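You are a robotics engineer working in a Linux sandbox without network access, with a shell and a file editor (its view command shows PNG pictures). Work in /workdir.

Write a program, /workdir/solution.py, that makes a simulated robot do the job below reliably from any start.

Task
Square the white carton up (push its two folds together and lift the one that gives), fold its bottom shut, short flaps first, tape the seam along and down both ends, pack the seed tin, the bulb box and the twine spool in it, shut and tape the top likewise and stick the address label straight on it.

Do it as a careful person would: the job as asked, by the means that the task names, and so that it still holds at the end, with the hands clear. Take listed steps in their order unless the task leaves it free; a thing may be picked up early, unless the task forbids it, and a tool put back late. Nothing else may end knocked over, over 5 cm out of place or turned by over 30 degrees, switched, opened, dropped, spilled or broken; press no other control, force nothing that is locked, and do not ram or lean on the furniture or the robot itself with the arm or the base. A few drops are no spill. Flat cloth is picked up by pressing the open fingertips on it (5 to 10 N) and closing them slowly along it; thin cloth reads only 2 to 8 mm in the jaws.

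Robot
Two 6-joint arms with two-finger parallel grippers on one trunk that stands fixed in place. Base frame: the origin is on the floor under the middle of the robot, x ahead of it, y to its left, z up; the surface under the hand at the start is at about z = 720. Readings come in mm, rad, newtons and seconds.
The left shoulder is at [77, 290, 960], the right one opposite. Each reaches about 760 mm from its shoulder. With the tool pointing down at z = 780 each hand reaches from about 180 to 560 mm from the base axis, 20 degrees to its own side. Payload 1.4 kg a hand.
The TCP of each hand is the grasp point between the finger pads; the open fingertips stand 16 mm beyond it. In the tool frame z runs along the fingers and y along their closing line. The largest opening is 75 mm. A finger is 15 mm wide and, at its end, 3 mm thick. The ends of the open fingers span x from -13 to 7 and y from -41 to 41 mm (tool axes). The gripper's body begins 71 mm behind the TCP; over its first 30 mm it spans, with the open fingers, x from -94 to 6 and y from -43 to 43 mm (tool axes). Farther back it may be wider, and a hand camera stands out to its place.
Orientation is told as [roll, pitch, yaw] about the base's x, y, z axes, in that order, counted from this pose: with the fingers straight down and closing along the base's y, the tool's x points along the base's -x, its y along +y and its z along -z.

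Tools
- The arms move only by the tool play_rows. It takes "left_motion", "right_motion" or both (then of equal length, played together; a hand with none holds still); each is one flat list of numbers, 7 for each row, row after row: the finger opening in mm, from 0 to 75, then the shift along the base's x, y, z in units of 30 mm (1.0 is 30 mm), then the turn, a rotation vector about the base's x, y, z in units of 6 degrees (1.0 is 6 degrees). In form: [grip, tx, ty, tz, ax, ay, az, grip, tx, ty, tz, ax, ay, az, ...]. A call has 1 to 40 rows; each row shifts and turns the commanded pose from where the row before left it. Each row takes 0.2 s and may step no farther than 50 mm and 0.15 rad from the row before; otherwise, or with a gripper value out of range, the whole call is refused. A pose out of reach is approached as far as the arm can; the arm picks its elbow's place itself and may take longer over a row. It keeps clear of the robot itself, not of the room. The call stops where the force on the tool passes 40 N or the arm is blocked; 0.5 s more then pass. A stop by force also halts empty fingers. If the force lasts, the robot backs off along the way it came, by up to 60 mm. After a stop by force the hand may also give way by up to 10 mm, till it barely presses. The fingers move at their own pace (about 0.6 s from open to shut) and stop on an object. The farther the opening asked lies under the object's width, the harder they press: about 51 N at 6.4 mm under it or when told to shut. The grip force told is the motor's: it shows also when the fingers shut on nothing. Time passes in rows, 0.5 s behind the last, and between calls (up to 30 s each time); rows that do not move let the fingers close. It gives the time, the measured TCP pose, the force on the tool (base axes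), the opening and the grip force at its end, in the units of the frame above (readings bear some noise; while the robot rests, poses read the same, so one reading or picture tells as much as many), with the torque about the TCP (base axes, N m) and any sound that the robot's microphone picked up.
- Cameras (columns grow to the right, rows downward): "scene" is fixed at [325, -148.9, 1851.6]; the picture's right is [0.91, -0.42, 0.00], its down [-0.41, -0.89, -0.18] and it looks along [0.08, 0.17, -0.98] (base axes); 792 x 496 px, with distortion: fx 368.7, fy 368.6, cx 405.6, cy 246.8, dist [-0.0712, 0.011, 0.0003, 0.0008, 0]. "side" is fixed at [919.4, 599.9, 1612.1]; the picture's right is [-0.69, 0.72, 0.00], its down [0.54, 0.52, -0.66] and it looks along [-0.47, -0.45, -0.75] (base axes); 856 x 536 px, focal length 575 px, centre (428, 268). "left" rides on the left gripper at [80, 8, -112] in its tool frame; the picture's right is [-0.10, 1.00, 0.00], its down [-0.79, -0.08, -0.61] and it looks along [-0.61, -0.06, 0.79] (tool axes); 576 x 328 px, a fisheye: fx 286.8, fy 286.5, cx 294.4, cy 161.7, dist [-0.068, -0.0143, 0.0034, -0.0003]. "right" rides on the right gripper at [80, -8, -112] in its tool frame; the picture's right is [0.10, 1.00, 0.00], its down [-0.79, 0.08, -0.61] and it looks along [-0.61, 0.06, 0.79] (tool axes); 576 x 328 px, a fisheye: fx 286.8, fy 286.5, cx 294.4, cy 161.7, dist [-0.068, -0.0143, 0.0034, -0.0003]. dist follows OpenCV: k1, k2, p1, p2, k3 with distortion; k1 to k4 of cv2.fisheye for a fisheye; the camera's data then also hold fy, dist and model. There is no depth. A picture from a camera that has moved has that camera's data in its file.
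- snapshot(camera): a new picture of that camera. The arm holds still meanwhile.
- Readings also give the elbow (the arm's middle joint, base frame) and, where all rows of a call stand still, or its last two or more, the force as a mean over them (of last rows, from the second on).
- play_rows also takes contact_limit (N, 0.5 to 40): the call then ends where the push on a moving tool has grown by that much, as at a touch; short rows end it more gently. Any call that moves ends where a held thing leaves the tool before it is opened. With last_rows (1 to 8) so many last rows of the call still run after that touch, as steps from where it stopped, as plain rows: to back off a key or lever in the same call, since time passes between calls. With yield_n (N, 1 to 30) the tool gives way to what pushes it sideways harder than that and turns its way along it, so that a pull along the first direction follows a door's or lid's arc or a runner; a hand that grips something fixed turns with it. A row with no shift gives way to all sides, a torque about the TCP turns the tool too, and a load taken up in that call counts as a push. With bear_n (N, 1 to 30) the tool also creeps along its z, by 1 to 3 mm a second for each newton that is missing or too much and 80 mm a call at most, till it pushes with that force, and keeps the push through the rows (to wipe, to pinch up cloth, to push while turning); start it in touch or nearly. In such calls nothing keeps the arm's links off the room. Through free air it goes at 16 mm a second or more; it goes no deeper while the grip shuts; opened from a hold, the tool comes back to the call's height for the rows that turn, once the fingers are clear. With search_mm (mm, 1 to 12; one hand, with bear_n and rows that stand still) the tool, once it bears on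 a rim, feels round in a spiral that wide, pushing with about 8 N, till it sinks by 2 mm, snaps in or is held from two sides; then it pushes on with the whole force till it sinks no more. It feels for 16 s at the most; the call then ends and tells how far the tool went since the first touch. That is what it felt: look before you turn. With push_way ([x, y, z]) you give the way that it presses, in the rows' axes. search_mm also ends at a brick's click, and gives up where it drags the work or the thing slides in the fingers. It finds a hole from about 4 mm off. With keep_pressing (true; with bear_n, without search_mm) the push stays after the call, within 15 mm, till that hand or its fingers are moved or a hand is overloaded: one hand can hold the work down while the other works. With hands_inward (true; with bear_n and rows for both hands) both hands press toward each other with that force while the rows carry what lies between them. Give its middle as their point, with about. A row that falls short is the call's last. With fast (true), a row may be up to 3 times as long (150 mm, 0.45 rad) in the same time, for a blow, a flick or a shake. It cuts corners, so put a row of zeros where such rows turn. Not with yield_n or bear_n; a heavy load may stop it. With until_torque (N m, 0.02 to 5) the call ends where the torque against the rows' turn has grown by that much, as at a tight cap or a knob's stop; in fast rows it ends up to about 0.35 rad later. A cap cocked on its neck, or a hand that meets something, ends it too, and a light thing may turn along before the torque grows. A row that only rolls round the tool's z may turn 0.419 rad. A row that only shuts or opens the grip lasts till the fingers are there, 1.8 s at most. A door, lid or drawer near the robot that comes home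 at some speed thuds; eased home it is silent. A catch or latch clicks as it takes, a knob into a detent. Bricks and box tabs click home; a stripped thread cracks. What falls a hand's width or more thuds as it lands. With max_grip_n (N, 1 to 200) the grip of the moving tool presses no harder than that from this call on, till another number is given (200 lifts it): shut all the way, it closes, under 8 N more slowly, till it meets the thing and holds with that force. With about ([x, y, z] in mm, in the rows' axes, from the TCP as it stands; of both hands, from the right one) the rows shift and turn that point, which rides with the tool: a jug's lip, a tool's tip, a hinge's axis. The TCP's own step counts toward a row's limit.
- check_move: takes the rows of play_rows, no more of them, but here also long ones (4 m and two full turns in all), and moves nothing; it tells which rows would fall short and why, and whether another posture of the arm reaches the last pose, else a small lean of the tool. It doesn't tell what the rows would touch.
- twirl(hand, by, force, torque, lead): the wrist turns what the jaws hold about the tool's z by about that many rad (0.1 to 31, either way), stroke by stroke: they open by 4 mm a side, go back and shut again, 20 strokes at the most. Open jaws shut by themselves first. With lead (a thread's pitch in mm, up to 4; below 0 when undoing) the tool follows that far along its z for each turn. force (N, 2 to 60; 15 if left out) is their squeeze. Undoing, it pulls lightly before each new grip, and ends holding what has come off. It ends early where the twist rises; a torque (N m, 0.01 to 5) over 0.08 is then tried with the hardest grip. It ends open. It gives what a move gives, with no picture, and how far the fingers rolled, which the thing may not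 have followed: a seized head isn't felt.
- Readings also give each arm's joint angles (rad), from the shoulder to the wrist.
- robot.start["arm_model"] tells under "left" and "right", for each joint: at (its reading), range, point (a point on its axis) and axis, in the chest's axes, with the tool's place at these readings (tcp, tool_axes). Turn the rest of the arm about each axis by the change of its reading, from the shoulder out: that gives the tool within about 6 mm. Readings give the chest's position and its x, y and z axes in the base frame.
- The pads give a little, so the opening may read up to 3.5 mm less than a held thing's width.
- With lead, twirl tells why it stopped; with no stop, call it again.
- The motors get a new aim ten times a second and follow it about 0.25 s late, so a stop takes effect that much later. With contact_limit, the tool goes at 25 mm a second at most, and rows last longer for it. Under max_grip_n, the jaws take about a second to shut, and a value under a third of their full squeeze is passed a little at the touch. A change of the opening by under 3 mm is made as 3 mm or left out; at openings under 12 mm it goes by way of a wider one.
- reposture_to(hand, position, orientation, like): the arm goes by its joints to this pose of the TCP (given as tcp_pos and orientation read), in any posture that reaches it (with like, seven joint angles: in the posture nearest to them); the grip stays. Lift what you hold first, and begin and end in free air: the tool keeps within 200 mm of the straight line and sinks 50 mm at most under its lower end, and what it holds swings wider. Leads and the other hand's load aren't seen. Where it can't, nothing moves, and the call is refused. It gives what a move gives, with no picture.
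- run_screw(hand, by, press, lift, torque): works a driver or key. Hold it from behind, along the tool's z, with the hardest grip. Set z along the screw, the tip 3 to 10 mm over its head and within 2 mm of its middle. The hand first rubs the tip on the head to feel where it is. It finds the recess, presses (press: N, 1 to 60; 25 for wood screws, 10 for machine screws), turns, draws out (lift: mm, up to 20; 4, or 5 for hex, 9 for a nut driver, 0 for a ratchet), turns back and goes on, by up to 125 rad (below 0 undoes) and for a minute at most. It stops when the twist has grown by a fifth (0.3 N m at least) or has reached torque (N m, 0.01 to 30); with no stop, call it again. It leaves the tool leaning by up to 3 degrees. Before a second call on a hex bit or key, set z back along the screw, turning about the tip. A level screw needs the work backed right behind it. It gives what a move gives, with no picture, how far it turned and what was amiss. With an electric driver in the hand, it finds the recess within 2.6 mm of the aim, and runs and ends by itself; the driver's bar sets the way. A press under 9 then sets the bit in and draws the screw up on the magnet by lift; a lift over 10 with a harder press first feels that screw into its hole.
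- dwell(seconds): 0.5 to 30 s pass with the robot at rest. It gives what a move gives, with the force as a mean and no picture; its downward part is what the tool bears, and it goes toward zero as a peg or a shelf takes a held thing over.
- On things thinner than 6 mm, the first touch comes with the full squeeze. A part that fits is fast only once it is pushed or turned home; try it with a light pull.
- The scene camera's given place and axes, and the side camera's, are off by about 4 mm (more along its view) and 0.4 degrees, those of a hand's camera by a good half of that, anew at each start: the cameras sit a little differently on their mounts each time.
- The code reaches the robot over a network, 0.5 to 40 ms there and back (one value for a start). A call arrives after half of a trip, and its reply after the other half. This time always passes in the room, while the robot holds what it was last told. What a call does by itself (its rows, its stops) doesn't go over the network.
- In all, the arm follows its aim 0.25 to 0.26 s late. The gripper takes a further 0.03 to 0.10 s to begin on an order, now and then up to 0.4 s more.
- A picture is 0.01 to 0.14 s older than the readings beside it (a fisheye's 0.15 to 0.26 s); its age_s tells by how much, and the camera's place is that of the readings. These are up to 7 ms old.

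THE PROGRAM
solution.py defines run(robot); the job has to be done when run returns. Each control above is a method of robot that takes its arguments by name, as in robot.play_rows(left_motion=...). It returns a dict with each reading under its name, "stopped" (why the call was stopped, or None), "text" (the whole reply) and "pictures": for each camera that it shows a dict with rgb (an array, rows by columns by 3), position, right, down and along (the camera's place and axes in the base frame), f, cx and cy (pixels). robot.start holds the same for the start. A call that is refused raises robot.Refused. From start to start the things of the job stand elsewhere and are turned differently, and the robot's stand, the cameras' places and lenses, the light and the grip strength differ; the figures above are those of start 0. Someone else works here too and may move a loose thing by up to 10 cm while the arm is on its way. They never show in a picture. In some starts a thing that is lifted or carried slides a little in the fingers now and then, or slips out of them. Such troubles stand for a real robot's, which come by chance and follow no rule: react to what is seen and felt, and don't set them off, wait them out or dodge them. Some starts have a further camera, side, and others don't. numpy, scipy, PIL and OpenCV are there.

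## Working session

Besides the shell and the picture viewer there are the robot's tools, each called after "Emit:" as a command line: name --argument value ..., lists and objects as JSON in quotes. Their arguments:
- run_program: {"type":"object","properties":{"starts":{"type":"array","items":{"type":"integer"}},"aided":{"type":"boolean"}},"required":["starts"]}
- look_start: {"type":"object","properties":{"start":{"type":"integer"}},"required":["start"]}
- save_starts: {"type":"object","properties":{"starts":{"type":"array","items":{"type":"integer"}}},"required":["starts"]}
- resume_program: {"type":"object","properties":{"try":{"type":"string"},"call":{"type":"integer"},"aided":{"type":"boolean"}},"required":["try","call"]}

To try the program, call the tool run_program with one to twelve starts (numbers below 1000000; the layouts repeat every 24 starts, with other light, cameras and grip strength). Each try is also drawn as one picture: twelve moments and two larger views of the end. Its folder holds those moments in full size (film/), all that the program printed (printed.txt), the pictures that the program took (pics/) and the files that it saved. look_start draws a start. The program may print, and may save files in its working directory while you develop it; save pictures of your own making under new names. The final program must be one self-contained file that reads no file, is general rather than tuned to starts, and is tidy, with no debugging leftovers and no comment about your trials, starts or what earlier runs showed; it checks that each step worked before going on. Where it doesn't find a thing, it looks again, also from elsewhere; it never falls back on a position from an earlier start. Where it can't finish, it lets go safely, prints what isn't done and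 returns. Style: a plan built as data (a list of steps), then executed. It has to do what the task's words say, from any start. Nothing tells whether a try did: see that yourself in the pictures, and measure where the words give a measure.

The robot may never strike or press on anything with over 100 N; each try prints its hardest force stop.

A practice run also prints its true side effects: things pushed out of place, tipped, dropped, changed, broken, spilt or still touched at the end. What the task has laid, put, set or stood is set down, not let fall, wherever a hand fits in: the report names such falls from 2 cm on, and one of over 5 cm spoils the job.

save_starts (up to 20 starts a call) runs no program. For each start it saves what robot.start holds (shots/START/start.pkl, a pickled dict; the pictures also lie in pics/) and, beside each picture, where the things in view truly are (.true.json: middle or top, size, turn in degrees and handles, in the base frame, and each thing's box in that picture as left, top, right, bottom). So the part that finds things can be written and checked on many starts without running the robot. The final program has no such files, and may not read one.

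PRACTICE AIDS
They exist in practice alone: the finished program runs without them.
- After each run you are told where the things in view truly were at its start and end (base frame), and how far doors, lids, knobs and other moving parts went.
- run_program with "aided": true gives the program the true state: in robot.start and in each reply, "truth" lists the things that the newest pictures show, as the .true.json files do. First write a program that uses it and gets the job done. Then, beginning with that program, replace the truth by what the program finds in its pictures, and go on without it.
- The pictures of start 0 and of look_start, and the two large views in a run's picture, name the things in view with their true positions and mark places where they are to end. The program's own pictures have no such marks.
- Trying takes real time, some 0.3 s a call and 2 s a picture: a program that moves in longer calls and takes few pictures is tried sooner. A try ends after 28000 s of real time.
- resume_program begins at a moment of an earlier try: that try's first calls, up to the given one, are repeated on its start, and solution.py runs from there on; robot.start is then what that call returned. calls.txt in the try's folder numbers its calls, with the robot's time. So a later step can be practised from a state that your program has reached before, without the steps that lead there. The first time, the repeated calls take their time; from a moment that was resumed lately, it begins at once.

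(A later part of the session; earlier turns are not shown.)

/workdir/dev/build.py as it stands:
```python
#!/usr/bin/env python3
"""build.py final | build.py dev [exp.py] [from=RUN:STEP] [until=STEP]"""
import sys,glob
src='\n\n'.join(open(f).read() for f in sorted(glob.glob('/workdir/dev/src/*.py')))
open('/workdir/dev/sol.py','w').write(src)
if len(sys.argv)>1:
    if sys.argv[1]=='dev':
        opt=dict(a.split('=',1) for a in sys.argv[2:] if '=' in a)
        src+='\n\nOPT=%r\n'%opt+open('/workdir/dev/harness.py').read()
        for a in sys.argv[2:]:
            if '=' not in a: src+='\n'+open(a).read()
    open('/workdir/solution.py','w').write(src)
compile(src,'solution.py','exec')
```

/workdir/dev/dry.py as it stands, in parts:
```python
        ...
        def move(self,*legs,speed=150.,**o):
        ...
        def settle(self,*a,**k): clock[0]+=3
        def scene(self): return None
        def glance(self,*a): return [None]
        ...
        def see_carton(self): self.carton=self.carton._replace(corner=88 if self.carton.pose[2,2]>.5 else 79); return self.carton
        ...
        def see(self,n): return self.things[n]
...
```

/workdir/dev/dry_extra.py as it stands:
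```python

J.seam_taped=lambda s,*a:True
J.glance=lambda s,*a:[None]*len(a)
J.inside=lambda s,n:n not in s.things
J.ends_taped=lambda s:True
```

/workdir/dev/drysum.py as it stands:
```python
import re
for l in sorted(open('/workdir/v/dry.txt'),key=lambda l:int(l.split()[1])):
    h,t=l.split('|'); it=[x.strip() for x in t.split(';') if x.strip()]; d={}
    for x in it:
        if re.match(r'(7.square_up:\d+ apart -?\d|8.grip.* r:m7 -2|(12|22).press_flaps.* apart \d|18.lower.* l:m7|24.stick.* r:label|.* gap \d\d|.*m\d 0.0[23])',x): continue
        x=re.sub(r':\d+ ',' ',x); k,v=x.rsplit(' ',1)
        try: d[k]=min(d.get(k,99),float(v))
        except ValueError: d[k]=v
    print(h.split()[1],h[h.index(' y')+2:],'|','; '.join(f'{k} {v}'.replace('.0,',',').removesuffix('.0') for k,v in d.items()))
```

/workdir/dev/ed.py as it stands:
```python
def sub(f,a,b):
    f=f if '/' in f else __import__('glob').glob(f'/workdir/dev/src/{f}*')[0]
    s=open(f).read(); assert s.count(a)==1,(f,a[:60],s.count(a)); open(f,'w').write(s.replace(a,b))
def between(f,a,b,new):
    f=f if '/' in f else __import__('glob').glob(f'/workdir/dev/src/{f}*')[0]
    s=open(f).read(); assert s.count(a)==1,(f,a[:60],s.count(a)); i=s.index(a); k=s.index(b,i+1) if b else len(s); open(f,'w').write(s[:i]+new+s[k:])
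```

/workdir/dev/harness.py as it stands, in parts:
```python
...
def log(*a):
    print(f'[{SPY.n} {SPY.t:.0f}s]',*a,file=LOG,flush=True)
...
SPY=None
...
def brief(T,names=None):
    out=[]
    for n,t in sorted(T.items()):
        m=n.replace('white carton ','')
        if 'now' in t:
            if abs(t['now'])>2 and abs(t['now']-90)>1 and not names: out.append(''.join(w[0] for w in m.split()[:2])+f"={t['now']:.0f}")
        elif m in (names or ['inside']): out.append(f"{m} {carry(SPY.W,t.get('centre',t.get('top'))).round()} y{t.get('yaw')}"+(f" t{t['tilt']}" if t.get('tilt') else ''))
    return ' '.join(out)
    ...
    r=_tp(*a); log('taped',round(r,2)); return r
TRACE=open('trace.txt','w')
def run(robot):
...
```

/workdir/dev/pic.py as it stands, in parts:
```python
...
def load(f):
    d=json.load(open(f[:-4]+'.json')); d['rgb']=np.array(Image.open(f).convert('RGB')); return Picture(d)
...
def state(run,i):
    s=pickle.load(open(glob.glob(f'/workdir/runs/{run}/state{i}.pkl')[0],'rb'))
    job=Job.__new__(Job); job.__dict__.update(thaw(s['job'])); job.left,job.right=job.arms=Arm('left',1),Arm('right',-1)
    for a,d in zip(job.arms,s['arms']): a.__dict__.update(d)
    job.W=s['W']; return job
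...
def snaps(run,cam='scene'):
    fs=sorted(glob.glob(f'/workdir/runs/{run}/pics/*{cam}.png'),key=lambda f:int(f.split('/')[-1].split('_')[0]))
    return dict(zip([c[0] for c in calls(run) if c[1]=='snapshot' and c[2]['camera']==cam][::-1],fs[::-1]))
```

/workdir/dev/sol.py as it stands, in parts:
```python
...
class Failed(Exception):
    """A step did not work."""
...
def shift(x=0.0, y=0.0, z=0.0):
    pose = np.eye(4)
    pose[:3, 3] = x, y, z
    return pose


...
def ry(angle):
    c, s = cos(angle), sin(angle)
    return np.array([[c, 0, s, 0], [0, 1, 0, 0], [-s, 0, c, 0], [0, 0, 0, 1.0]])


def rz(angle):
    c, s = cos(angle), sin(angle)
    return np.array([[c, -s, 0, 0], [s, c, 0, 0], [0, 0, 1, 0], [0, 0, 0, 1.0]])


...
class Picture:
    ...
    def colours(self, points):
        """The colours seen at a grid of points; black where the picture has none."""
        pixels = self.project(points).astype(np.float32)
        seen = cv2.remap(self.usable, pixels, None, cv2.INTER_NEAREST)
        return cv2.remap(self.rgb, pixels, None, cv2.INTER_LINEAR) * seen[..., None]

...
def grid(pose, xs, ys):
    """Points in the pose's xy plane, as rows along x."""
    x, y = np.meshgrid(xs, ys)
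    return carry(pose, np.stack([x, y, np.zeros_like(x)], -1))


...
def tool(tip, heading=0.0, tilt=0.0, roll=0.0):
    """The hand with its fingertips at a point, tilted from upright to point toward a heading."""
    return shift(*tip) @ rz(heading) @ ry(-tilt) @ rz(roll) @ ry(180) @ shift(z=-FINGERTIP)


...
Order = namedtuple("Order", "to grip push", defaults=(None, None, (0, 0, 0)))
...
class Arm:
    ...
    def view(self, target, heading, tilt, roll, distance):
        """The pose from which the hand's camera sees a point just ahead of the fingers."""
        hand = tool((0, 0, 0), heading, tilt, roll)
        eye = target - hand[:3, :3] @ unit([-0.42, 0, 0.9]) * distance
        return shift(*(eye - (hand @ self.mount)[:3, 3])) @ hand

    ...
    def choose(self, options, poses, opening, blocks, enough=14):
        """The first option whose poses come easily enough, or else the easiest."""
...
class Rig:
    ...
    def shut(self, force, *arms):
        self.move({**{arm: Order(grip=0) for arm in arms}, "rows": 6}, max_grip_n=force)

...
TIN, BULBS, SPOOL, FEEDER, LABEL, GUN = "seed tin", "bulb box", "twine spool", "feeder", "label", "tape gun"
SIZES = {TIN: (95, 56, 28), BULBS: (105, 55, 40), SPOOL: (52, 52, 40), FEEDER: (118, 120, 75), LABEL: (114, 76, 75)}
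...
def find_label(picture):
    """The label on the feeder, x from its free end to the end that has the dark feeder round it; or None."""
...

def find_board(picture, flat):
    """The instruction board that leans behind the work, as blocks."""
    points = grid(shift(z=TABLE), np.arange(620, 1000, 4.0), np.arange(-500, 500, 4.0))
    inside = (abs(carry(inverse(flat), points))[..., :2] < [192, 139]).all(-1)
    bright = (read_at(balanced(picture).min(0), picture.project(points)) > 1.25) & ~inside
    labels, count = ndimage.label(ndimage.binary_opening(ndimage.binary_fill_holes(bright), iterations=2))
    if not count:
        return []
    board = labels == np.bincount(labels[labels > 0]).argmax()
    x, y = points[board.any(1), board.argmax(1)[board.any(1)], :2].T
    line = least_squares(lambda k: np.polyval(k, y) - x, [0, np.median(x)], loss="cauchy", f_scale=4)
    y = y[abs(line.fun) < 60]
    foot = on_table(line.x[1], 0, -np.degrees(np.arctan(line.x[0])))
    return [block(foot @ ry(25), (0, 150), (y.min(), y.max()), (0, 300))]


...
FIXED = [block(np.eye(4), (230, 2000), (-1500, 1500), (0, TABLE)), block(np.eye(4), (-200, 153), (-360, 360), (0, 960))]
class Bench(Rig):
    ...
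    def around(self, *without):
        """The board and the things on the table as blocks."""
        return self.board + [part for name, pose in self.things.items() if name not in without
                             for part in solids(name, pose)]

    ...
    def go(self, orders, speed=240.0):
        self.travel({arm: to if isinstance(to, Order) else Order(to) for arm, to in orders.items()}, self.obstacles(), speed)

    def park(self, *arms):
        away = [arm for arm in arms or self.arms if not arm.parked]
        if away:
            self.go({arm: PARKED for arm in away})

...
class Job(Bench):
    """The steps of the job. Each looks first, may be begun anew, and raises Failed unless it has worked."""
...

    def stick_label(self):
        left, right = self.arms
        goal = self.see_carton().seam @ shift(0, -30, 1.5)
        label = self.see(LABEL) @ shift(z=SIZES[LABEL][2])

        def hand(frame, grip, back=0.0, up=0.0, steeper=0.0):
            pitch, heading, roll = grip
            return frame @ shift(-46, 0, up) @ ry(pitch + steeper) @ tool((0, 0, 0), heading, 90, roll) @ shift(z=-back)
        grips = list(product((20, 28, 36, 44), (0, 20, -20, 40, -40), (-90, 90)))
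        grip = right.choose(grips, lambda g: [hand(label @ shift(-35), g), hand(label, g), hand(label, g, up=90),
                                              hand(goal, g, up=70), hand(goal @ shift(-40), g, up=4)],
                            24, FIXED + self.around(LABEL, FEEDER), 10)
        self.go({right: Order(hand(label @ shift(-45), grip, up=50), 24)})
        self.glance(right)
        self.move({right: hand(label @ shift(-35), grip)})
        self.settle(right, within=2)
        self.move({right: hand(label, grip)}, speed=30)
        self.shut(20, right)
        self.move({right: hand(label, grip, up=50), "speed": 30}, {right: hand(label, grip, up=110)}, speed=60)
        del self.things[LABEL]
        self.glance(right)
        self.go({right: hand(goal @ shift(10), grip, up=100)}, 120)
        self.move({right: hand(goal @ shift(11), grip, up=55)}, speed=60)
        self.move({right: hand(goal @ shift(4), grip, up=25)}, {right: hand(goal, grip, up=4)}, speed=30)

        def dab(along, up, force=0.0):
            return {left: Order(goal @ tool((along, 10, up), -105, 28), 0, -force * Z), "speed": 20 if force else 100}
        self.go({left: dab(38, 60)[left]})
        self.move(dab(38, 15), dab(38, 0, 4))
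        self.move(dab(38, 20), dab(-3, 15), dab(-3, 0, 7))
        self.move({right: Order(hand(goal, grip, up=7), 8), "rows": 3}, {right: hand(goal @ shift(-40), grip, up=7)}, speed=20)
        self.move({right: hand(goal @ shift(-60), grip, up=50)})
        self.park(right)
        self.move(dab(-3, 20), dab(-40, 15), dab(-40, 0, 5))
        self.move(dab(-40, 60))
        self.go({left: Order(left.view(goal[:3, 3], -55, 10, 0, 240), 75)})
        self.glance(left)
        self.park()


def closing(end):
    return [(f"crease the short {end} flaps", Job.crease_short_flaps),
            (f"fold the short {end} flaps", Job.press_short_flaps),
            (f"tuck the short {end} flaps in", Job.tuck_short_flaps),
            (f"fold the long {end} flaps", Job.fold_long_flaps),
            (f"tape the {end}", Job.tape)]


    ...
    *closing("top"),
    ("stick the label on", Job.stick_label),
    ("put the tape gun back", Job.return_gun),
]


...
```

View /workdir/v/a.png

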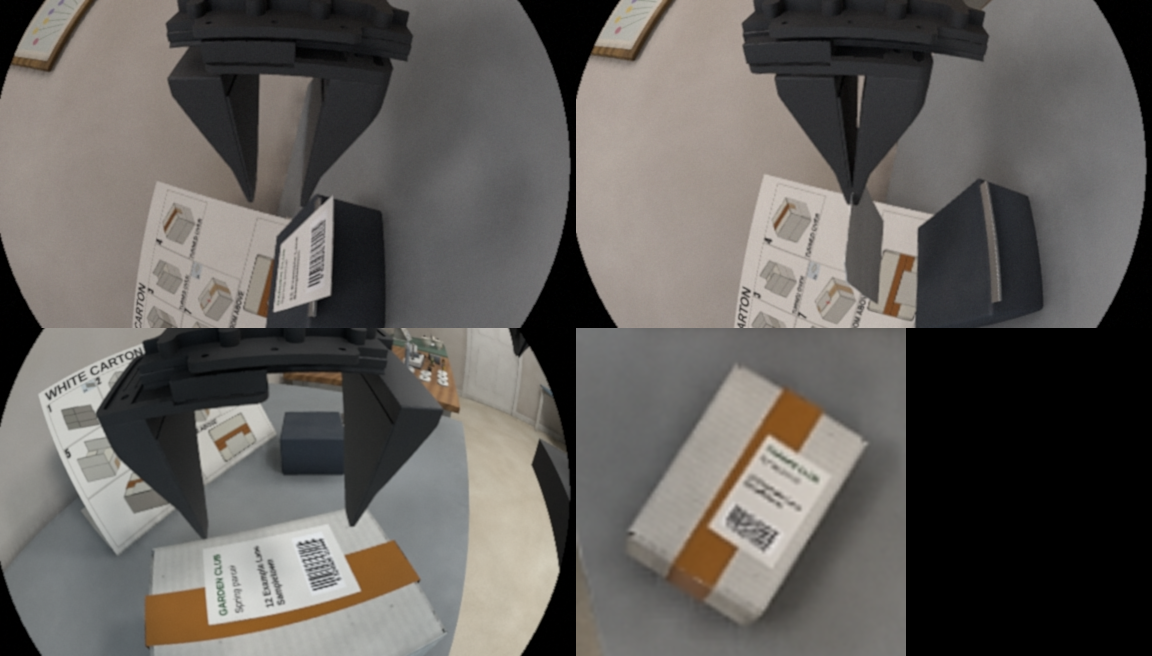

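```bash
cd /workdir/dev && export OMP_NUM_THREADS=1 && cat > e1.py <<'E'
from ed import *
sub('35','def find_board(picture, flat):','''def face_view(picture, face, length, width):
    """A piece of a flat face, in grey and as if seen from straight above."""
    return np.float32(picture.colours(grid(face, np.arange(-length, length, 4) / 2, np.arange(-width, width, 4) / 2)).mean(2))


def find_print(picture, face, pattern):
    """By how much a pattern is turned on a face, or None if it does not show there."""
    match, turn = max((cv2.matchTemplate(face_view(picture, face @ rz(turn), 220, 180), pattern, cv2.TM_CCOEFF_NORMED).max(), turn)
                      for turn in range(-45, 46))
    find_print.last = match
    return turn if match > 0.6 else None


def find_board(picture, flat):''')
sub('55','''        self.go({left: Order(left.view(goal[:3, 3], -55, 10, 0, 240), 75)})
        self.glance(left)
''','')
between('55','    def stick_label(self):','def closing','''    def stick_label(self):
        """Peel the label off by its free end, lay it on the top, and dab it down with the other hand."""
        left, right = self.arms
        goal = self.see_carton().seam @ shift(0, -32, 1.5)
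        label = self.see(LABEL) @ shift(z=SIZES[LABEL][2])
        pattern = face_view(self.scene(), label, 104, 66)

        def hand(frame, grip, up=0.0):
            pitch, heading, roll = grip
            return frame @ shift(-46, 0, up) @ ry(pitch) @ tool((0, 0, 0), heading, 90, roll)

        def dab(along, up, force=0.0):
            return {left: Order(goal @ tool((along, 10, up), -105, 28), 0, -force * Z), "speed": 20 if force else 100}
        grip = right.choose(product((20, 28, 36, 44), (0, 20, -20, 40, -40), (-90, 90)),
                            lambda g: [hand(label @ shift(-35), g), hand(label, g), hand(label, g, 90),
                                       hand(goal, g, 70), hand(goal @ shift(-40), g, 4)],
                            24, FIXED + self.around(LABEL, FEEDER), 10)
        self.go({right: Order(hand(label @ shift(-45), grip, 50), 24)})
        self.move({right: hand(label @ shift(-35), grip)})
        self.settle(right, within=2)
        self.move({right: hand(label, grip)}, speed=30)
        self.shut(20, right)
        self.move({right: hand(label, grip, 50), "speed": 30}, {right: hand(label, grip, 110)}, speed=60)
        del self.things[LABEL]
        self.go({right: hand(goal @ shift(10), grip, 100)}, 120)
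        if find_print(self.scene(), label, pattern) is not None:
            raise Failed("the label stayed on the feeder")
        self.move({right: hand(goal @ shift(11), grip, 55)}, speed=60)
        self.move({right: hand(goal @ shift(4), grip, 25)}, {right: hand(goal, grip, 4)}, speed=30)
        self.go({left: dab(38, 60)[left]})
        self.move(dab(38, 15), dab(38, 0, 4))
        self.move(dab(38, 20), dab(-3, 15), dab(-3, 0, 7))
        self.move({right: Order(hand(goal, grip, 7), 8), "rows": 3}, {right: hand(goal @ shift(-40), grip, 7)}, speed=20)
        self.move({right: hand(goal @ shift(-60), grip, 50)})
        self.park(right)
        self.move(dab(-3, 20), dab(-40, 15), dab(-40, 0, 5))
        self.move(dab(-40, 60))
        self.park()
        turn = find_print(self.scene(), self.see_carton().seam, pattern)
        if turn is None or abs(turn) > 8:
            raise Failed("the label does not lie straight on the carton")


''')
sub('55','''    ("stick the label on", Job.stick_label),
    ("put the tape gun back", Job.return_gun),
''','''    ("put the tape gun back", Job.return_gun),
    ("stick the label on", Job.stick_label),
''')
sub('/workdir/dev/harness.py',"TRACE=open(","_fp=find_print\ndef find_print(*a):\n    r=_fp(*a); log('print',r,round(find_print.last,2),brief(SPY.fresh,['address label','inside'])); return r\nTRACE=open(")
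E
python3 e1.py; python3 build.py; cat > c9.py <<'E'
from pic import *
for run in ('085_start22','083_start3'):
    j=state(run,24); S=snaps(run); n=pickle.load(open(f'/workdir/runs/{run}/state24.pkl','rb'))['n']; p0=load(S[min(k for k in S if k>n)]); p1=load(S[max(S)])
    L=find_label(p0)@shift(z=75); pat=face_view(p0,L,104,66)
    for p,f in ((p0,L),(p1,L),(p0,j.carton.seam),(p1,j.carton.seam)): print(find_print(p,f,pat),round(find_print.last,2),end='; ')
    print()
E
python3 c9.py; cd ..; python3 dev/dry.py 4 6 10 21 0 8 steps=2:26 > v/dry.txt; python3 dev/drysum.py
```

```text
-1 0.98; None 0.35; None 0.35; 0 0.93; 
-1 0.97; None 0.28; None 0.36; 0 0.89; multiprocessing.pool.RemoteTraceback: 
"""
Traceback (most recent call last):
  File "/workdir/dev/dry.py", line 54, in one
    try: step(j,*args)
         ~~~~^^^^^^^^^
  File "/workdir/dev/sol.py", line 1784, in turn_over
    if taped(self.scene(), carton.seam, range(-60, 60, 3)) > 0.5:
       ~~~~~^^^^^^^^^^^^^^^^^^^^^^^^^^^^^^^^^^^^^^^^^^^^^^
  File "/workdir/dev/sol.py", line 935, in taped
    red, _, blue = np.moveaxis(picture.colours(grid(face, stretch, (-7, 0, 7, -55, 55))) + 8.0, 2, 0)
                               ^^^^^^^^^^^^^^^
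AttributeError: 'NoneType' object has no attribute 'colours'
"""

The above exception was the direct cause of the following exception:

Traceback (most recent call last):
  File "/workdir/dev/dry.py", line 60, in <module>
    Pool(2).map(one,ss,1)
    ~~~~~~~~~~~^^^^^^^^^^
AttributeError: 'NoneType' object has no attribute 'colours'
```

```bash
cd /workdir && export OMP_NUM_THREADS=1 && cat >> dev/dry_extra.py <<'E'
S.taped=lambda *a:0
S.face_view=lambda *a:0
S.find_print=lambda p,f,x:None if f[2,3]<800 else 0
E
python3 dev/dry.py 4 6 10 21 0 8 steps=2:26 > v/dry.txt; python3 dev/drysum.py; python3 dev/build.py dev retry=4
```

```text
0  [30, 20, 0, -25]  | 3.shifted seed tin [400, -320.0]; 25.stick_label r:label -2
4  [60, 79, 98, -25]  | 3.close_on r:label -4; 3.set_down r:label 6; 3.shifted seed tin [440, -420.0]; 4.shifted twine spool [420, 440.0]; 25.stick_label r:label -3
6  [70, 93, 112, -25]  | 3.close_on r:label 6; 3.shifted seed tin [420, -520.0]; 4.shifted twine spool [400, 420.0]; 25.stick_label r:label -2
8  [40, 20, 70, -25]  | 3.close_on r:label 5; 3.shifted seed tin [400, -420.0]; 4.shifted twine spool [400, 380.0]; 25.stick_label r:label -2
10  [80, 122, 125, 2]  | 7.square_up r:feeder -3; 7.square_up r:m7 -0.11; 14.slide r:m7 -0.02; 15.turn_over r:feeder -3; 25.stick_label r:body 3; 25.stick_label r:label -2
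21  [50, 20, 112, -25]  | 3.shifted seed tin [400, -320.0]; 6.slide r:m7 -0.03; 23.touch r:label 3; 23.whole_strip r:label 2; 25.stick_label r:label -2
```

Emit:
run_program --starts '[2,4,5,6,7,8,10,11,12,21]' --aided true

```text
start 2: the program ran to its end; ended at 373 s after 201 calls; force stops 0; side effects: none; picture: runs/087_start2/film.png
truly, at the start (base frame, mm): seed tin middle [529.0, -301.0, 734.0], turned 159.0 degrees; white carton inside top [451.0, 83.0, 798.0], turned -78.0 degrees; bulb box middle [563.0, -451.0, 740.0], turned -104.0 degrees; twine spool middle [387.0, 560.0, 740.0], turned 30.0 degrees; address label middle [658.0, -243.0, 795.0], turned -115.0 degrees; white carton left bottom flap middle [405.0, 104.0, 728.0], turned to 0.0 degrees (shut 90.0, open 0.0); white carton front bottom flap middle [408.0, 74.0, 722.0], turned to 0.0 degrees (shut 90.0, open 0.0); white carton back bottom flap middle [440.0, -73.0, 731.0], turned to 0.0 degrees (shut 90.0, open 0.0); white carton left wall middle [488.0, 122.0, 728.0], turned to 2.0 degrees (shut 90.0, open 0.0); white carton back wall middle [527.0, -54.0, 731.0], turned to 178.0 degrees (shut 90.0, open 0.0); white carton left top flap middle [571.0, 140.0, 728.0], turned to 0.0 degrees (shut 90.0, open 0.0); white carton front top flap middle [581.0, 112.0, 722.0], turned to 0.0 degrees (shut 90.0, open 0.0); white carton back top flap middle [614.0, -35.0, 731.0], turned to 0.0 degrees (shut 90.0, open 0.0); label feeder middle [681.0, -254.0, 757.0], turned -115.0 degrees; red tape gun middle [575.0, 375.0, 749.0], turned 7.0 degrees
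truly, at the end (base frame, mm): seed tin middle [529.0, -301.0, 734.0], turned 159.0 degrees; white carton inside top [499.0, 104.0, 799.0], turned -95.0 degrees; bulb box middle [480.0, -456.0, 740.0], turned -89.0 degrees; twine spool middle [387.0, 560.0, 740.0], turned 30.0 degrees; address label middle [658.0, -243.0, 795.0], turned -115.0 degrees; red tape gun middle [553.0, 482.0, 749.0], turned -59.0 degrees
truly, parts that move: white carton left bottom flap turns from 90 (shut) to 0 (open) degrees: 0 at the start, 0 to 0.3 on the way, 0.3 at the end; white carton front bottom flap turns from 90 (shut) to 0 (open) degrees: 0 at the start, -0.1 to 0 on the way, -0 at the end; white carton back bottom flap turns from 90 (shut) to 0 (open) degrees: 0 at the start, 0 to 0.2 on the way, 0.2 at the end; white carton left wall turns from 90 (shut) to 0 (open) degrees: 2 at the start, 2 to 2.1 on the way, 2 at the end; white carton back wall turns from 90 (shut) to 0 (open) degrees: 178 at the start, 177.9 to 178 on the way, 178 at the end; white carton left top flap turns from 90 (shut) to 0 (open) degrees: 0 at the start, 0 to 0.1 on the way, 0.1 at the end; white carton front top flap turns from 90 (shut) to 0 (open) degrees: 0 at the start, 0 to 0 on the way, 0 at the end; white carton back top flap turns from 90 (shut) to 0 (open) degrees: 0 at the start, 0 to 0.2 on the way, 0.2 at the end
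Trying to square the carton up: the carton did not open.
Trying to square the carton up: the carton did not open.
Trying to square the carton up: the carton did not open.
Trying to square the carton up: the carton did not open.
EXC 7 the carton did not open

start 4: the program ran to its end; ended at 1719 s after 694 calls; force stops 0; side effects: none; picture: runs/087_start4/film.png
truly, at the start (base frame, mm): seed tin middle [451.0, -280.0, 734.0], turned 61.0 degrees; white carton inside top [420.0, 101.0, 798.0], turned -79.0 degrees; bulb box middle [578.0, -450.0, 740.0], turned 148.0 degrees; twine spool middle [512.0, 491.0, 740.0], turned 147.0 degrees; address label middle [551.0, -254.0, 795.0], turned -90.0 degrees; white carton left bottom flap middle [375.0, 123.0, 728.0], turned to 0.0 degrees (shut 90.0, open 0.0); white carton front bottom flap middle [377.0, 93.0, 722.0], turned to 0.0 degrees (shut 90.0, open 0.0); white carton left wall middle [459.0, 139.0, 728.0], turned to 2.0 degrees (shut 90.0, open 0.0); white carton left top flap middle [542.0, 154.0, 728.0], turned to 0.0 degrees (shut 90.0, open 0.0); white carton front top flap middle [551.0, 125.0, 722.0], turned to 0.0 degrees (shut 90.0, open 0.0); white carton back bottom flap middle [404.0, -55.0, 731.0], turned to 0.0 degrees (shut 90.0, open 0.0); white carton back wall middle [492.0, -38.0, 731.0], turned to 178.0 degrees (shut 90.0, open 0.0); red tape gun middle [549.0, 337.0, 749.0], turned 4.0 degrees; white carton right bottom flap middle [414.0, -84.0, 724.0], turned to -0.0 degrees (shut 90.0, open 0.0); white carton right wall middle [497.0, -68.0, 724.0], turned to 2.0 degrees (shut 90.0, open 0.0); white carton back top flap middle [579.0, -22.0, 731.0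], turned to 0.0 degrees (shut 90.0, open 0.0)
truly, at the end (base frame, mm): white carton middle [545.0, 18.0, 772.0], turned -129.0 degrees; seed tin middle [483.0, 125.0, 741.0], turned 52.0 degrees; white carton inside top [486.0, 67.0, 728.0], turned -129.0 degrees; bulb box middle [543.0, 67.0, 747.0], turned -130.0 degrees; twine spool middle [459.0, 0.0, 753.0], turned -47.0 degrees; address label middle [511.0, 43.0, 826.0], turned -39.0 degrees
truly, parts that move: white carton left bottom flap turns from 90 (shut) to 0 (open) degrees: 0 at the start, -1 to 114 on the way, 89.7 at the end; white carton front bottom flap turns from 90 (shut) to 0 (open) degrees: 0 at the start, -2.2 to 90.3 on the way, 90 at the end; white carton left wall turns from 90 (shut) to 0 (open) degrees: 2 at the start, 2 to 135 on the way, 89.7 at the end; white carton left top flap turns from 90 (shut) to 0 (open) degrees: 0 at the start, -1.5 to 107.1 on the way, 89.9 at the end; white carton front top flap turns from 90 (shut) to 0 (open) degrees: 0 at the start, -0.9 to 90.3 on the way, 90.2 at the end; white carton back bottom flap turns from 90 (shut) to 0 (open) degrees: 0 at the start, -2.9 to 90.3 on the way, 90 at the end; white carton back wall turns from 90 (shut) to 0 (open) degrees: 178 at the start, 45 to 178 on the way, 90.3 at the end; white carton right bottom flap turns from 90 (shut) to 0 (open) degrees: -0 at the start, -0.9 to 105.4 on the way, 89.7 at the end
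Trying to make room beside the seed tin: stopped in row 6 (right hand): the held thing left the tool; the commanded pose is now the measured one.
Trying to make room beside the seed tin: the seed tin is not in the fingers.
Trying to square the carton up: the carton did not open.
Trying to pack the twine spool: stopped in row 6 (left hand): the held thing left the tool; the commanded pose is now the measured one.

start 5: the program ran to its end; ended at 363 s after 189 calls; force stops 0; side effects: none; picture: runs/087_start5/film.png
truly, at the start (base frame, mm): seed tin middle [451.0, -375.0, 734.0], turned 19.0 degrees; white carton inside top [442.0, -5.0, 798.0], turned -82.0 degrees; bulb box middle [495.0, -510.0, 740.0], turned -162.0 degrees; twine spool middle [426.0, 403.0, 740.0], turned -136.0 degrees; address label middle [629.0, -378.0, 795.0], turned -114.0 degrees; white carton left bottom flap middle [398.0, 20.0, 728.0], turned to 0.0 degrees (shut 90.0, open 0.0); white carton front bottom flap middle [398.0, -11.0, 722.0], turned to 0.0 degrees (shut 90.0, open 0.0); white carton left wall middle [482.0, 32.0, 728.0], turned to 2.0 degrees (shut 90.0, open 0.0); white carton left top flap middle [566.0, 44.0, 728.0], turned to 0.0 degrees (shut 90.0, open 0.0); white carton back bottom flap middle [420.0, -159.0, 731.0], turned to 0.0 degrees (shut 90.0, open 0.0); white carton front top flap middle [574.0, 14.0, 722.0], turned to 0.0 degrees (shut 90.0, open 0.0); white carton back wall middle [508.0, -147.0, 731.0], turned to 178.0 degrees (shut 90.0, open 0.0); white carton right bottom flap middle [428.0, -188.0, 724.0], turned to -0.0 degrees (shut 90.0, open 0.0); white carton right wall middle [512.0, -177.0, 724.0], turned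 to 2.0 degrees (shut 90.0, open 0.0); white carton back top flap middle [596.0, -134.0, 731.0], turned to 0.0 degrees (shut 90.0, open 0.0); red tape gun middle [633.0, 241.0, 749.0], turned 11.0 degrees
truly, at the end (base frame, mm): seed tin middle [451.0, -375.0, 734.0], turned 19.0 degrees; white carton inside top [498.0, 99.0, 799.0], turned -94.0 degrees; bulb box middle [495.0, -510.0, 740.0], turned -162.0 degrees; twine spool middle [426.0, 403.0, 740.0], turned -136.0 degrees; address label middle [629.0, -378.0, 795.0], turned -114.0 degrees; red tape gun middle [519.0, 475.0, 749.0], turned -44.0 degrees
truly, parts that move: white carton left bottom flap turns from 90 (shut) to 0 (open) degrees: 0 at the start, 0 to 0.3 on the way, 0.3 at the end; white carton front bottom flap turns from 90 (shut) to 0 (open) degrees: 0 at the start, -0.1 to 0 on the way, -0 at the end; white carton left wall turns from 90 (shut) to 0 (open) degrees: 2 at the start, 2 to 2.1 on the way, 2 at the end; white carton left top flap turns from 90 (shut) to 0 (open) degrees: 0 at the start, 0 to 0 on the way, 0 at the end; white carton back bottom flap turns from 90 (shut) to 0 (open) degrees: 0 at the start, 0 to 0.2 on the way, 0.2 at the end; white carton front top flap turns from 90 (shut) to 0 (open) degrees: 0 at the start, 0 to 0 on the way, 0 at the end; white carton back wall turns from 90 (shut) to 0 (open) degrees: 178 at the start, 177.9 to 178 on the way, 178 at the end; white carton right bottom flap turns from 90 (shut) to 0 (open) degrees: -0 at the start, -0 to -0 on the way, -0 at the end
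Trying to square the carton up: the carton did not open.
Trying to square the carton up: the carton did not open.
Trying to square the carton up: the carton did not open.
Trying to square the carton up: the carton did not open.
EXC 7 the carton did not open

start 6: the program ran to its end; ended at 1756 s after 681 calls; force stops 0; side effects: none; picture: runs/087_start6/film.png
truly, at the start (base frame, mm): seed tin middle [413.0, -216.0, 734.0], turned -72.0 degrees; white carton inside top [385.0, 130.0, 798.0], turned -96.0 degrees; bulb box middle [447.0, -394.0, 740.0], turned 91.0 degrees; twine spool middle [469.0, 547.0, 740.0], turned 65.0 degrees; address label middle [522.0, -238.0, 795.0], turned -105.0 degrees; white carton right bottom flap middle [327.0, -45.0, 724.0], turned to -0.0 degrees (shut 90.0, open 0.0); white carton back bottom flap middle [326.0, -15.0, 731.0], turned to 0.0 degrees (shut 90.0, open 0.0); white carton right wall middle [411.0, -54.0, 724.0], turned to 2.0 degrees (shut 90.0, open 0.0); white carton back wall middle [414.0, -24.0, 731.0], turned to 178.0 degrees (shut 90.0, open 0.0); white carton left wall middle [432.0, 155.0, 728.0], turned to 2.0 degrees (shut 90.0, open 0.0); white carton left bottom flap middle [348.0, 164.0, 728.0], turned to 0.0 degrees (shut 90.0, open 0.0); white carton front bottom flap middle [341.0, 134.0, 722.0], turned to 0.0 degrees (shut 90.0, open 0.0); white carton left top flap middle [517.0, 146.0, 728.0], turned to 0.0 degrees (shut 90.0, open 0.0); white carton right top flap middle [496.0, -63.0, 724.0], turned to -0.0 degrees (shut 90.0, open 0.0); white carton back top flap middle [503.0, -33.0, 731.0], turned to 0.0 degrees (shut 90.0, open 0.0); white carton front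 top flap middle [518.0, 116.0, 722.0], turned to 0.0 degrees (shut 90.0, open 0.0)
truly, at the end (base frame, mm): white carton middle [548.0, 47.0, 772.0], turned -127.0 degrees; seed tin middle [482.0, 153.0, 741.0], turned 52.0 degrees; white carton inside top [487.0, 94.0, 728.0], turned -127.0 degrees; bulb box middle [548.0, 105.0, 747.0], turned 51.0 degrees; twine spool middle [475.0, 45.0, 747.0], turned -7.0 degrees; address label middle [506.0, 73.0, 825.0], turned -38.0 degrees
truly, parts that move: white carton right bottom flap turns from 90 (shut) to 0 (open) degrees: -0 at the start, -1 to 114.8 on the way, 89.7 at the end; white carton back bottom flap turns from 90 (shut) to 0 (open) degrees: 0 at the start, -3.4 to 90.3 on the way, 90 at the end; white carton right wall turns from 90 (shut) to 0 (open) degrees: 2 at the start, 2 to 135 on the way, 89.6 at the end; white carton back wall turns from 90 (shut) to 0 (open) degrees: 178 at the start, 45 to 178 on the way, 90.4 at the end; white carton left wall turns from 90 (shut) to 0 (open) degrees: 2 at the start, 2 to 135 on the way, 89.6 at the end; white carton left bottom flap turns from 90 (shut) to 0 (open) degrees: 0 at the start, -1 to 112.2 on the way, 89.7 at the end; white carton front bottom flap turns from 90 (shut) to 0 (open) degrees: 0 at the start, -2.7 to 90.3 on the way, 90 at the end; white carton left top flap turns from 90 (shut) to 0 (open) degrees: 0 at the start, -1 to 107.4 on the way, 90 at the end
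Trying to square the carton up: the carton did not open.
Trying to square the carton up: the carton did not open.

start 7: the program ran to its end; ended at 381 s after 206 calls; force stops 0; side effects: none; picture: runs/087_start7/film.png
truly, at the start (base frame, mm): white carton middle [515.0, 53.0, 722.0], turned -87.0 degrees; seed tin middle [326.0, -227.0, 734.0], turned 20.0 degrees; white carton inside top [470.0, 51.0, 798.0], turned -87.0 degrees; bulb box middle [345.0, -427.0, 740.0], turned 106.0 degrees; twine spool middle [397.0, 501.0, 740.0], turned -17.0 degrees; address label middle [545.0, -335.0, 795.0], turned -88.0 degrees; white carton back bottom flap middle [434.0, -101.0, 731.0], turned to 0.0 degrees (shut 90.0, open 0.0); white carton back wall middle [523.0, -96.0, 731.0], turned to 178.0 degrees (shut 90.0, open 0.0); label feeder middle [571.0, -334.0, 757.0], turned -88.0 degrees; red tape gun middle [530.0, 327.0, 749.0], turned 21.0 degrees; white carton front bottom flap middle [426.0, 49.0, 722.0], turned to 0.0 degrees (shut 90.0, open 0.0); white carton back top flap middle [612.0, -91.0, 731.0], turned to 0.0 degrees (shut 90.0, open 0.0); white carton left bottom flap middle [428.0, 79.0, 728.0], turned to 0.0 degrees (shut 90.0, open 0.0); white carton left wall middle [513.0, 84.0, 728.0], turned to 2.0 degrees (shut 90.0, open 0.0); white carton front top flap middle [603.0, 58.0, 722.0], turned to 0.0 degrees (shut 90.0, open 0.0); white carton left top flap middle [598.0, 88.0, 728.0], turned to 0.0 degrees (shut 90.0, open 0.0)
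truly, at the end (base frame, mm): seed tin middle [449.0, -513.0, 734.0], turned -90.0 degrees; white carton inside top [507.0, 93.0, 799.0], turned -94.0 degrees; bulb box middle [345.0, -427.0, 740.0], turned 106.0 degrees; twine spool middle [397.0, 501.0, 740.0], turned -17.0 degrees; address label middle [545.0, -335.0, 795.0], turned -88.0 degrees; red tape gun middle [555.0, 469.0, 749.0], turned -59.0 degrees
truly, parts that move: white carton back bottom flap turns from 90 (shut) to 0 (open) degrees: 0 at the start, 0 to 0.2 on the way, 0.2 at the end; white carton back wall turns from 90 (shut) to 0 (open) degrees: 178 at the start, 177.9 to 178 on the way, 178 at the end; white carton front bottom flap turns from 90 (shut) to 0 (open) degrees: 0 at the start, 0 to 0 on the way, -0 at the end; white carton back top flap turns from 90 (shut) to 0 (open) degrees: 0 at the start, 0 to 0.2 on the way, 0.2 at the end; white carton left bottom flap turns from 90 (shut) to 0 (open) degrees: 0 at the start, 0 to 0.2 on the way, 0.2 at the end; white carton left wall turns from 90 (shut) to 0 (open) degrees: 2 at the start, 2 to 2.1 on the way, 2 at the end; white carton front top flap turns from 90 (shut) to 0 (open) degrees: 0 at the start, 0 to 0 on the way, 0 at the end; white carton left top flap turns from 90 (shut) to 0 (open) degrees: 0 at the start, 0 to 0.1 on the way, 0.1 at the end
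Trying to square the carton up: the carton did not open.
Trying to square the carton up: the carton did not open.
Trying to square the carton up: the carton did not open.
Trying to square the carton up: the carton did not open.
EXC 7 the carton did not open

start 8: the program ran to its end; ended at 428 s after 221 calls; force stops 0; side effects: none; picture: runs/087_start8/film.png
truly, at the start (base frame, mm): seed tin middle [451.0, -278.0, 734.0], turned 120.0 degrees; white carton inside top [460.0, 89.0, 798.0], turned -85.0 degrees; bulb box middle [532.0, -479.0, 740.0], turned 95.0 degrees; twine spool middle [502.0, 512.0, 740.0], turned -156.0 degrees; address label middle [565.0, -285.0, 795.0], turned -101.0 degrees; white carton right bottom flap middle [436.0, -94.0, 724.0], turned to -0.0 degrees (shut 90.0, open 0.0); white carton back bottom flap middle [429.0, -64.0, 731.0], turned to 0.0 degrees (shut 90.0, open 0.0); white carton left bottom flap middle [418.0, 116.0, 728.0], turned to 0.0 degrees (shut 90.0, open 0.0); white carton front bottom flap middle [416.0, 86.0, 722.0], turned to 0.0 degrees (shut 90.0, open 0.0); white carton right wall middle [520.0, -87.0, 724.0], turned to 2.0 degrees (shut 90.0, open 0.0); white carton back wall middle [518.0, -56.0, 731.0], turned to 178.0 degrees (shut 90.0, open 0.0); label feeder middle [591.0, -290.0, 757.0], turned -101.0 degrees; white carton left wall middle [502.0, 123.0, 728.0], turned to 2.0 degrees (shut 90.0, open 0.0); white carton right top flap middle [605.0, -79.0, 724.0], turned to -0.0 degrees (shut 90.0, open 0.0); white carton back top flap middle [606.0, -49.0, 731.0], turned to 0.0 degrees (shut 90.0, open 0.0); white carton left top flap middle [587.0, 130.0, 728.0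], turned to 0.0 degrees (shut 90.0, open 0.0)
truly, at the end (base frame, mm): seed tin middle [414.0, -429.0, 734.0], turned -90.0 degrees; white carton inside top [511.0, 121.0, 799.0], turned -97.0 degrees; bulb box middle [532.0, -479.0, 740.0], turned 95.0 degrees; twine spool middle [416.0, 392.0, 740.0], turned 136.0 degrees; address label middle [565.0, -285.0, 795.0], turned -101.0 degrees; red tape gun middle [541.0, 468.0, 749.0], turned -45.0 degrees
truly, parts that move: white carton right bottom flap turns from 90 (shut) to 0 (open) degrees: -0 at the start, -0 to -0 on the way, -0 at the end; white carton back bottom flap turns from 90 (shut) to 0 (open) degrees: 0 at the start, 0 to 0.2 on the way, 0.2 at the end; white carton left bottom flap turns from 90 (shut) to 0 (open) degrees: 0 at the start, 0 to 0.3 on the way, 0.3 at the end; white carton front bottom flap turns from 90 (shut) to 0 (open) degrees: 0 at the start, -0.1 to 0 on the way, -0 at the end; white carton right wall turns from 90 (shut) to 0 (open) degrees: 2 at the start, 2 to 2.1 on the way, 2 at the end; white carton back wall turns from 90 (shut) to 0 (open) degrees: 178 at the start, 177.9 to 178 on the way, 178 at the end; white carton left wall turns from 90 (shut) to 0 (open) degrees: 2 at the start, 2 to 2.1 on the way, 2 at the end; white carton right top flap turns from 90 (shut) to 0 (open) degrees: -0 at the start, -0 to -0 on the way, -0 at the end
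Trying to square the carton up: the carton did not open.
Trying to square the carton up: the carton did not open.
Trying to square the carton up: the carton did not open.
Trying to square the carton up: the carton did not open.
EXC 7 the carton did not open

start 10: the program ran to its end; ended at 1709 s after 678 calls; force stops 0; side effects: none; picture: runs/087_start10/film.png
truly, at the start (base frame, mm): white carton middle [455.0, 11.0, 722.0], turned 9.0 degrees; seed tin middle [441.0, -344.0, 734.0], turned -172.0 degrees; white carton inside top [461.0, -33.0, 798.0], turned 9.0 degrees; bulb box middle [530.0, -476.0, 740.0], turned 168.0 degrees; twine spool middle [412.0, 457.0, 740.0], turned -125.0 degrees; address label middle [489.0, -203.0, 795.0], turned -99.0 degrees; white carton left top flap middle [412.0, 91.0, 728.0], turned to 0.0 degrees (shut 90.0, open 0.0); white carton front top flap middle [442.0, 99.0, 722.0], turned to 0.0 degrees (shut 90.0, open 0.0); white carton left wall middle [425.0, 7.0, 728.0], turned to 2.0 degrees (shut 90.0, open 0.0); label feeder middle [515.0, -207.0, 757.0], turned -99.0 degrees; white carton left bottom flap middle [438.0, -77.0, 728.0], turned to 0.0 degrees (shut 90.0, open 0.0); white carton front bottom flap middle [468.0, -77.0, 722.0], turned to 0.0 degrees (shut 90.0, open 0.0); white carton back top flap middle [590.0, 121.0, 731.0], turned to 0.0 degrees (shut 90.0, open 0.0); white carton back wall middle [603.0, 33.0, 731.0], turned to 178.0 degrees (shut 90.0, open 0.0); red tape gun middle [542.0, 273.0, 749.0], turned 18.0 degrees; white carton back bottom flap middle [616.0, -55.0, 731.0], turned to 0.0 degrees (shut 90.0, open 0.0)
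truly, at the end (base frame, mm): seed tin middle [452.0, 160.0, 741.0], turned -120.0 degrees; white carton inside top [465.0, 98.0, 728.0], turned -120.0 degrees; bulb box middle [524.0, 118.0, 747.0], turned -119.0 degrees; twine spool middle [450.0, 60.0, 747.0], turned -68.0 degrees; address label middle [491.0, 85.0, 825.0], turned -29.0 degrees
truly, parts that move: white carton left top flap turns from 90 (shut) to 0 (open) degrees: 0 at the start, -1.1 to 107.4 on the way, 89.9 at the end; white carton front top flap turns from 90 (shut) to 0 (open) degrees: 0 at the start, -2.1 to 90.3 on the way, 90.3 at the end; white carton left wall turns from 90 (shut) to 0 (open) degrees: 2 at the start, 2 to 135 on the way, 89.6 at the end; white carton left bottom flap turns from 90 (shut) to 0 (open) degrees: 0 at the start, -0.9 to 112.8 on the way, 89.7 at the end; white carton front bottom flap turns from 90 (shut) to 0 (open) degrees: 0 at the start, -3.1 to 90.3 on the way, 90 at the end; white carton back top flap turns from 90 (shut) to 0 (open) degrees: 0 at the start, -4.9 to 90.3 on the way, 90.2 at the end; white carton back wall turns from 90 (shut) to 0 (open) degrees: 178 at the start, 45 to 178 on the way, 90.4 at the end; white carton back bottom flap turns from 90 (shut) to 0 (open) degrees: 0 at the start, -3.7 to 90.3 on the way, 90 at the end
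Trying to square the carton up: the carton did not open.
Trying to square the carton up: the carton did not open.
Trying to square the carton up: the carton did not open.

start 11: the program ran to its end; ended at 465 s after 239 calls; force stops 0; side effects: none; picture: runs/087_start11/film.png
truly, at the start (base frame, mm): seed tin middle [407.0, -241.0, 734.0], turned 67.0 degrees; white carton inside top [458.0, 109.0, 799.0], turned -99.0 degrees; bulb box middle [490.0, -412.0, 740.0], turned -3.0 degrees; twine spool middle [489.0, 561.0, 740.0], turned 123.0 degrees; address label middle [598.0, -231.0, 795.0], turned -58.0 degrees; white carton left bottom flap middle [423.0, 145.0, 728.0], turned to 0.0 degrees (shut 90.0, open 0.0); white carton front bottom flap middle [415.0, 116.0, 722.0], turned to 0.0 degrees (shut 90.0, open 0.0); white carton left wall middle [507.0, 131.0, 728.0], turned to 2.0 degrees (shut 90.0, open 0.0); white carton back bottom flap middle [391.0, -32.0, 731.0], turned to 0.0 degrees (shut 90.0, open 0.0); white carton right bottom flap middle [390.0, -63.0, 724.0], turned to -0.0 degrees (shut 90.0, open 0.0); white carton back wall middle [479.0, -46.0, 731.0], turned to 178.0 degrees (shut 90.0, open 0.0); white carton left top flap middle [591.0, 118.0, 728.0], turned to 0.0 degrees (shut 90.0, open 0.0); white carton front top flap middle [590.0, 88.0, 722.0], turned to 0.0 degrees (shut 90.0, open 0.0); white carton right wall middle [474.0, -76.0, 724.0], turned to 2.0 degrees (shut 90.0, open 0.0); white carton back top flap middle [566.0, -60.0, 731.0], turned to 0.0 degrees (shut 90.0, open 0.0); red tape gun middle [565.0, 354.0, 749.0], turned 17.0 degrees
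truly, at the end (base frame, mm): seed tin middle [415.0, -503.0, 734.0], turned -45.0 degrees; white carton inside top [511.0, 134.0, 799.0], turned -97.0 degrees; bulb box middle [490.0, -412.0, 740.0], turned -3.0 degrees; twine spool middle [417.0, 420.0, 740.0], turned 76.0 degrees; address label middle [598.0, -231.0, 795.0], turned -58.0 degrees; red tape gun middle [539.0, 476.0, 749.0], turned -44.0 degrees
truly, parts that move: white carton left bottom flap turns from 90 (shut) to 0 (open) degrees: 0 at the start, 0 to 0.3 on the way, 0.3 at the end; white carton front bottom flap turns from 90 (shut) to 0 (open) degrees: 0 at the start, -0.1 to 0 on the way, -0.1 at the end; white carton left wall turns from 90 (shut) to 0 (open) degrees: 2 at the start, 2 to 2.2 on the way, 2 at the end; white carton back bottom flap turns from 90 (shut) to 0 (open) degrees: 0 at the start, 0 to 0.2 on the way, 0.2 at the end; white carton right bottom flap turns from 90 (shut) to 0 (open) degrees: -0 at the start, -0 to -0 on the way, -0 at the end; white carton back wall turns from 90 (shut) to 0 (open) degrees: 178 at the start, 177.8 to 178 on the way, 178 at the end; white carton left top flap turns from 90 (shut) to 0 (open) degrees: 0 at the start, 0 to 0 on the way, 0 at the end; white carton front top flap turns from 90 (shut) to 0 (open) degrees: 0 at the start, 0 to 0 on the way, 0 at the end
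Trying to square the carton up: the carton did not open.
Trying to square the carton up: the carton did not open.
Trying to square the carton up: the carton did not open.
Trying to square the carton up: the carton did not open.
EXC 7 the carton did not open

start 12: the program ran to its end; ended at 1577 s after 628 calls; force stops 0; side effects: none; picture: runs/087_start12/film.png
truly, at the start (base frame, mm): seed tin middle [394.0, -359.0, 734.0], turned -97.0 degrees; white carton inside top [406.0, 21.0, 798.0], turned -93.0 degrees; bulb box middle [353.0, -528.0, 740.0], turned -63.0 degrees; twine spool middle [355.0, 427.0, 740.0], turned 58.0 degrees; address label middle [557.0, -312.0, 795.0], turned -61.0 degrees; white carton left bottom flap middle [367.0, 53.0, 728.0], turned to 0.0 degrees (shut 90.0, open 0.0); white carton front bottom flap middle [362.0, 23.0, 722.0], turned to 0.0 degrees (shut 90.0, open 0.0); white carton left wall middle [452.0, 49.0, 728.0], turned to 2.0 degrees (shut 90.0, open 0.0); white carton back bottom flap middle [355.0, -127.0, 731.0], turned to 0.0 degrees (shut 90.0, open 0.0); white carton back wall middle [444.0, -131.0, 731.0], turned to 178.0 degrees (shut 90.0, open 0.0); white carton left top flap middle [537.0, 45.0, 728.0], turned to 0.0 degrees (shut 90.0, open 0.0); white carton front top flap middle [540.0, 15.0, 722.0], turned to 0.0 degrees (shut 90.0, open 0.0); red tape gun middle [495.0, 256.0, 749.0], turned -3.0 degrees; white carton back top flap middle [533.0, -135.0, 731.0], turned to 0.0 degrees (shut 90.0, open 0.0); label feeder middle [580.0, -299.0, 757.0], turned -61.0 degrees
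truly, at the end (base frame, mm): white carton middle [543.0, -37.0, 772.0], turned -134.0 degrees; seed tin middle [489.0, 76.0, 741.0], turned -133.0 degrees; white carton inside top [488.0, 17.0, 728.0], turned -134.0 degrees; bulb box middle [548.0, 15.0, 747.0], turned 42.0 degrees; twine spool middle [468.0, -26.0, 747.0], turned 47.0 degrees; address label middle [507.0, 3.0, 825.0], turned -43.0 degrees
truly, parts that move: white carton left bottom flap turns from 90 (shut) to 0 (open) degrees: 0 at the start, -1.5 to 111.2 on the way, 89.7 at the end; white carton front bottom flap turns from 90 (shut) to 0 (open) degrees: 0 at the start, -2.8 to 90.3 on the way, 90 at the end; white carton left wall turns from 90 (shut) to 0 (open) degrees: 2 at the start, 2 to 135 on the way, 89.5 at the end; white carton back bottom flap turns from 90 (shut) to 0 (open) degrees: 0 at the start, -3.8 to 90.3 on the way, 90 at the end; white carton back wall turns from 90 (shut) to 0 (open) degrees: 178 at the start, 45 to 178 on the way, 90.5 at the end; white carton left top flap turns from 90 (shut) to 0 (open) degrees: 0 at the start, -1.3 to 107.6 on the way, 90 at the end; white carton front top flap turns from 90 (shut) to 0 (open) degrees: 0 at the start, -0.7 to 90.3 on the way, 90.3 at the end; white carton back top flap turns from 90 (shut) to 0 (open) degrees: 0 at the start, -11.6 to 90.3 on the way, 90.2 at the end
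Trying to square the carton up: the carton did not open.

start 21: the program ran to its end; ended at 421 s after 203 calls; force stops 0; side effects: none; picture: runs/087_start21/film.png
truly, at the start (base frame, mm): white carton middle [451.0, 109.0, 722.0], turned -12.0 degrees; seed tin middle [434.0, -164.0, 734.0], turned 99.0 degrees; white carton inside top [442.0, 65.0, 798.0], turned -12.0 degrees; bulb box middle [419.0, -459.0, 740.0], turned -116.0 degrees; twine spool middle [430.0, 461.0, 740.0], turned -89.0 degrees; address label middle [577.0, -232.0, 795.0], turned -122.0 degrees; white carton left wall middle [421.0, 115.0, 728.0], turned to 2.0 degrees (shut 90.0, open 0.0); white carton left top flap middle [438.0, 198.0, 728.0], turned to 0.0 degrees (shut 90.0, open 0.0); white carton left bottom flap middle [404.0, 31.0, 728.0], turned to 0.0 degrees (shut 90.0, open 0.0); white carton front top flap middle [468.0, 196.0, 722.0], turned to 0.0 degrees (shut 90.0, open 0.0); white carton front bottom flap middle [433.0, 22.0, 722.0], turned to 0.0 degrees (shut 90.0, open 0.0); red tape gun middle [514.0, 304.0, 749.0], turned 10.0 degrees; white carton back wall middle [598.0, 79.0, 731.0], turned to 178.0 degrees (shut 90.0, open 0.0); white carton back top flap middle [615.0, 166.0, 731.0], turned to 0.0 degrees (shut 90.0, open 0.0); white carton back bottom flap middle [580.0, -8.0, 731.0], turned to 0.0 degrees (shut 90.0, open 0.0); white carton right bottom flap middle [610.0, -11.0, 724.0], turned to -0.0 degrees (shut 90.0, open 0.0)
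truly, at the end (base frame, mm): white carton middle [537.0, 127.0, 722.0], turned -95.0 degrees; seed tin middle [395.0, -323.0, 734.0], turned -90.0 degrees; white carton inside top [493.0, 131.0, 799.0], turned -95.0 degrees; bulb box middle [419.0, -459.0, 740.0], turned -116.0 degrees; twine spool middle [430.0, 461.0, 740.0], turned -89.0 degrees; address label middle [577.0, -232.0, 795.0], turned -122.0 degrees
truly, parts that move: white carton left wall turns from 90 (shut) to 0 (open) degrees: 2 at the start, 2 to 2.2 on the way, 2.1 at the end; white carton left top flap turns from 90 (shut) to 0 (open) degrees: 0 at the start, 0 to 0.4 on the way, 0.3 at the end; white carton left bottom flap turns from 90 (shut) to 0 (open) degrees: 0 at the start, 0 to 0.4 on the way, 0.4 at the end; white carton front top flap turns from 90 (shut) to 0 (open) degrees: 0 at the start, 0 to 0 on the way, 0 at the end; white carton front bottom flap turns from 90 (shut) to 0 (open) degrees: 0 at the start, -0.1 to 0 on the way, -0 at the end; white carton back wall turns from 90 (shut) to 0 (open) degrees: 178 at the start, 177.8 to 178 on the way, 177.9 at the end; white carton back top flap turns from 90 (shut) to 0 (open) degrees: 0 at the start, 0 to 0.2 on the way, 0.2 at the end; white carton back bottom flap turns from 90 (shut) to 0 (open) degrees: 0 at the start, 0 to 0.5 on the way, 0.5 at the end
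Trying to square the carton up: the carton did not open.
Trying to square the carton up: the carton did not open.
Trying to square the carton up: the carton did not open.
Trying to square the carton up: the carton did not open.
EXC 7 the carton did not open
```

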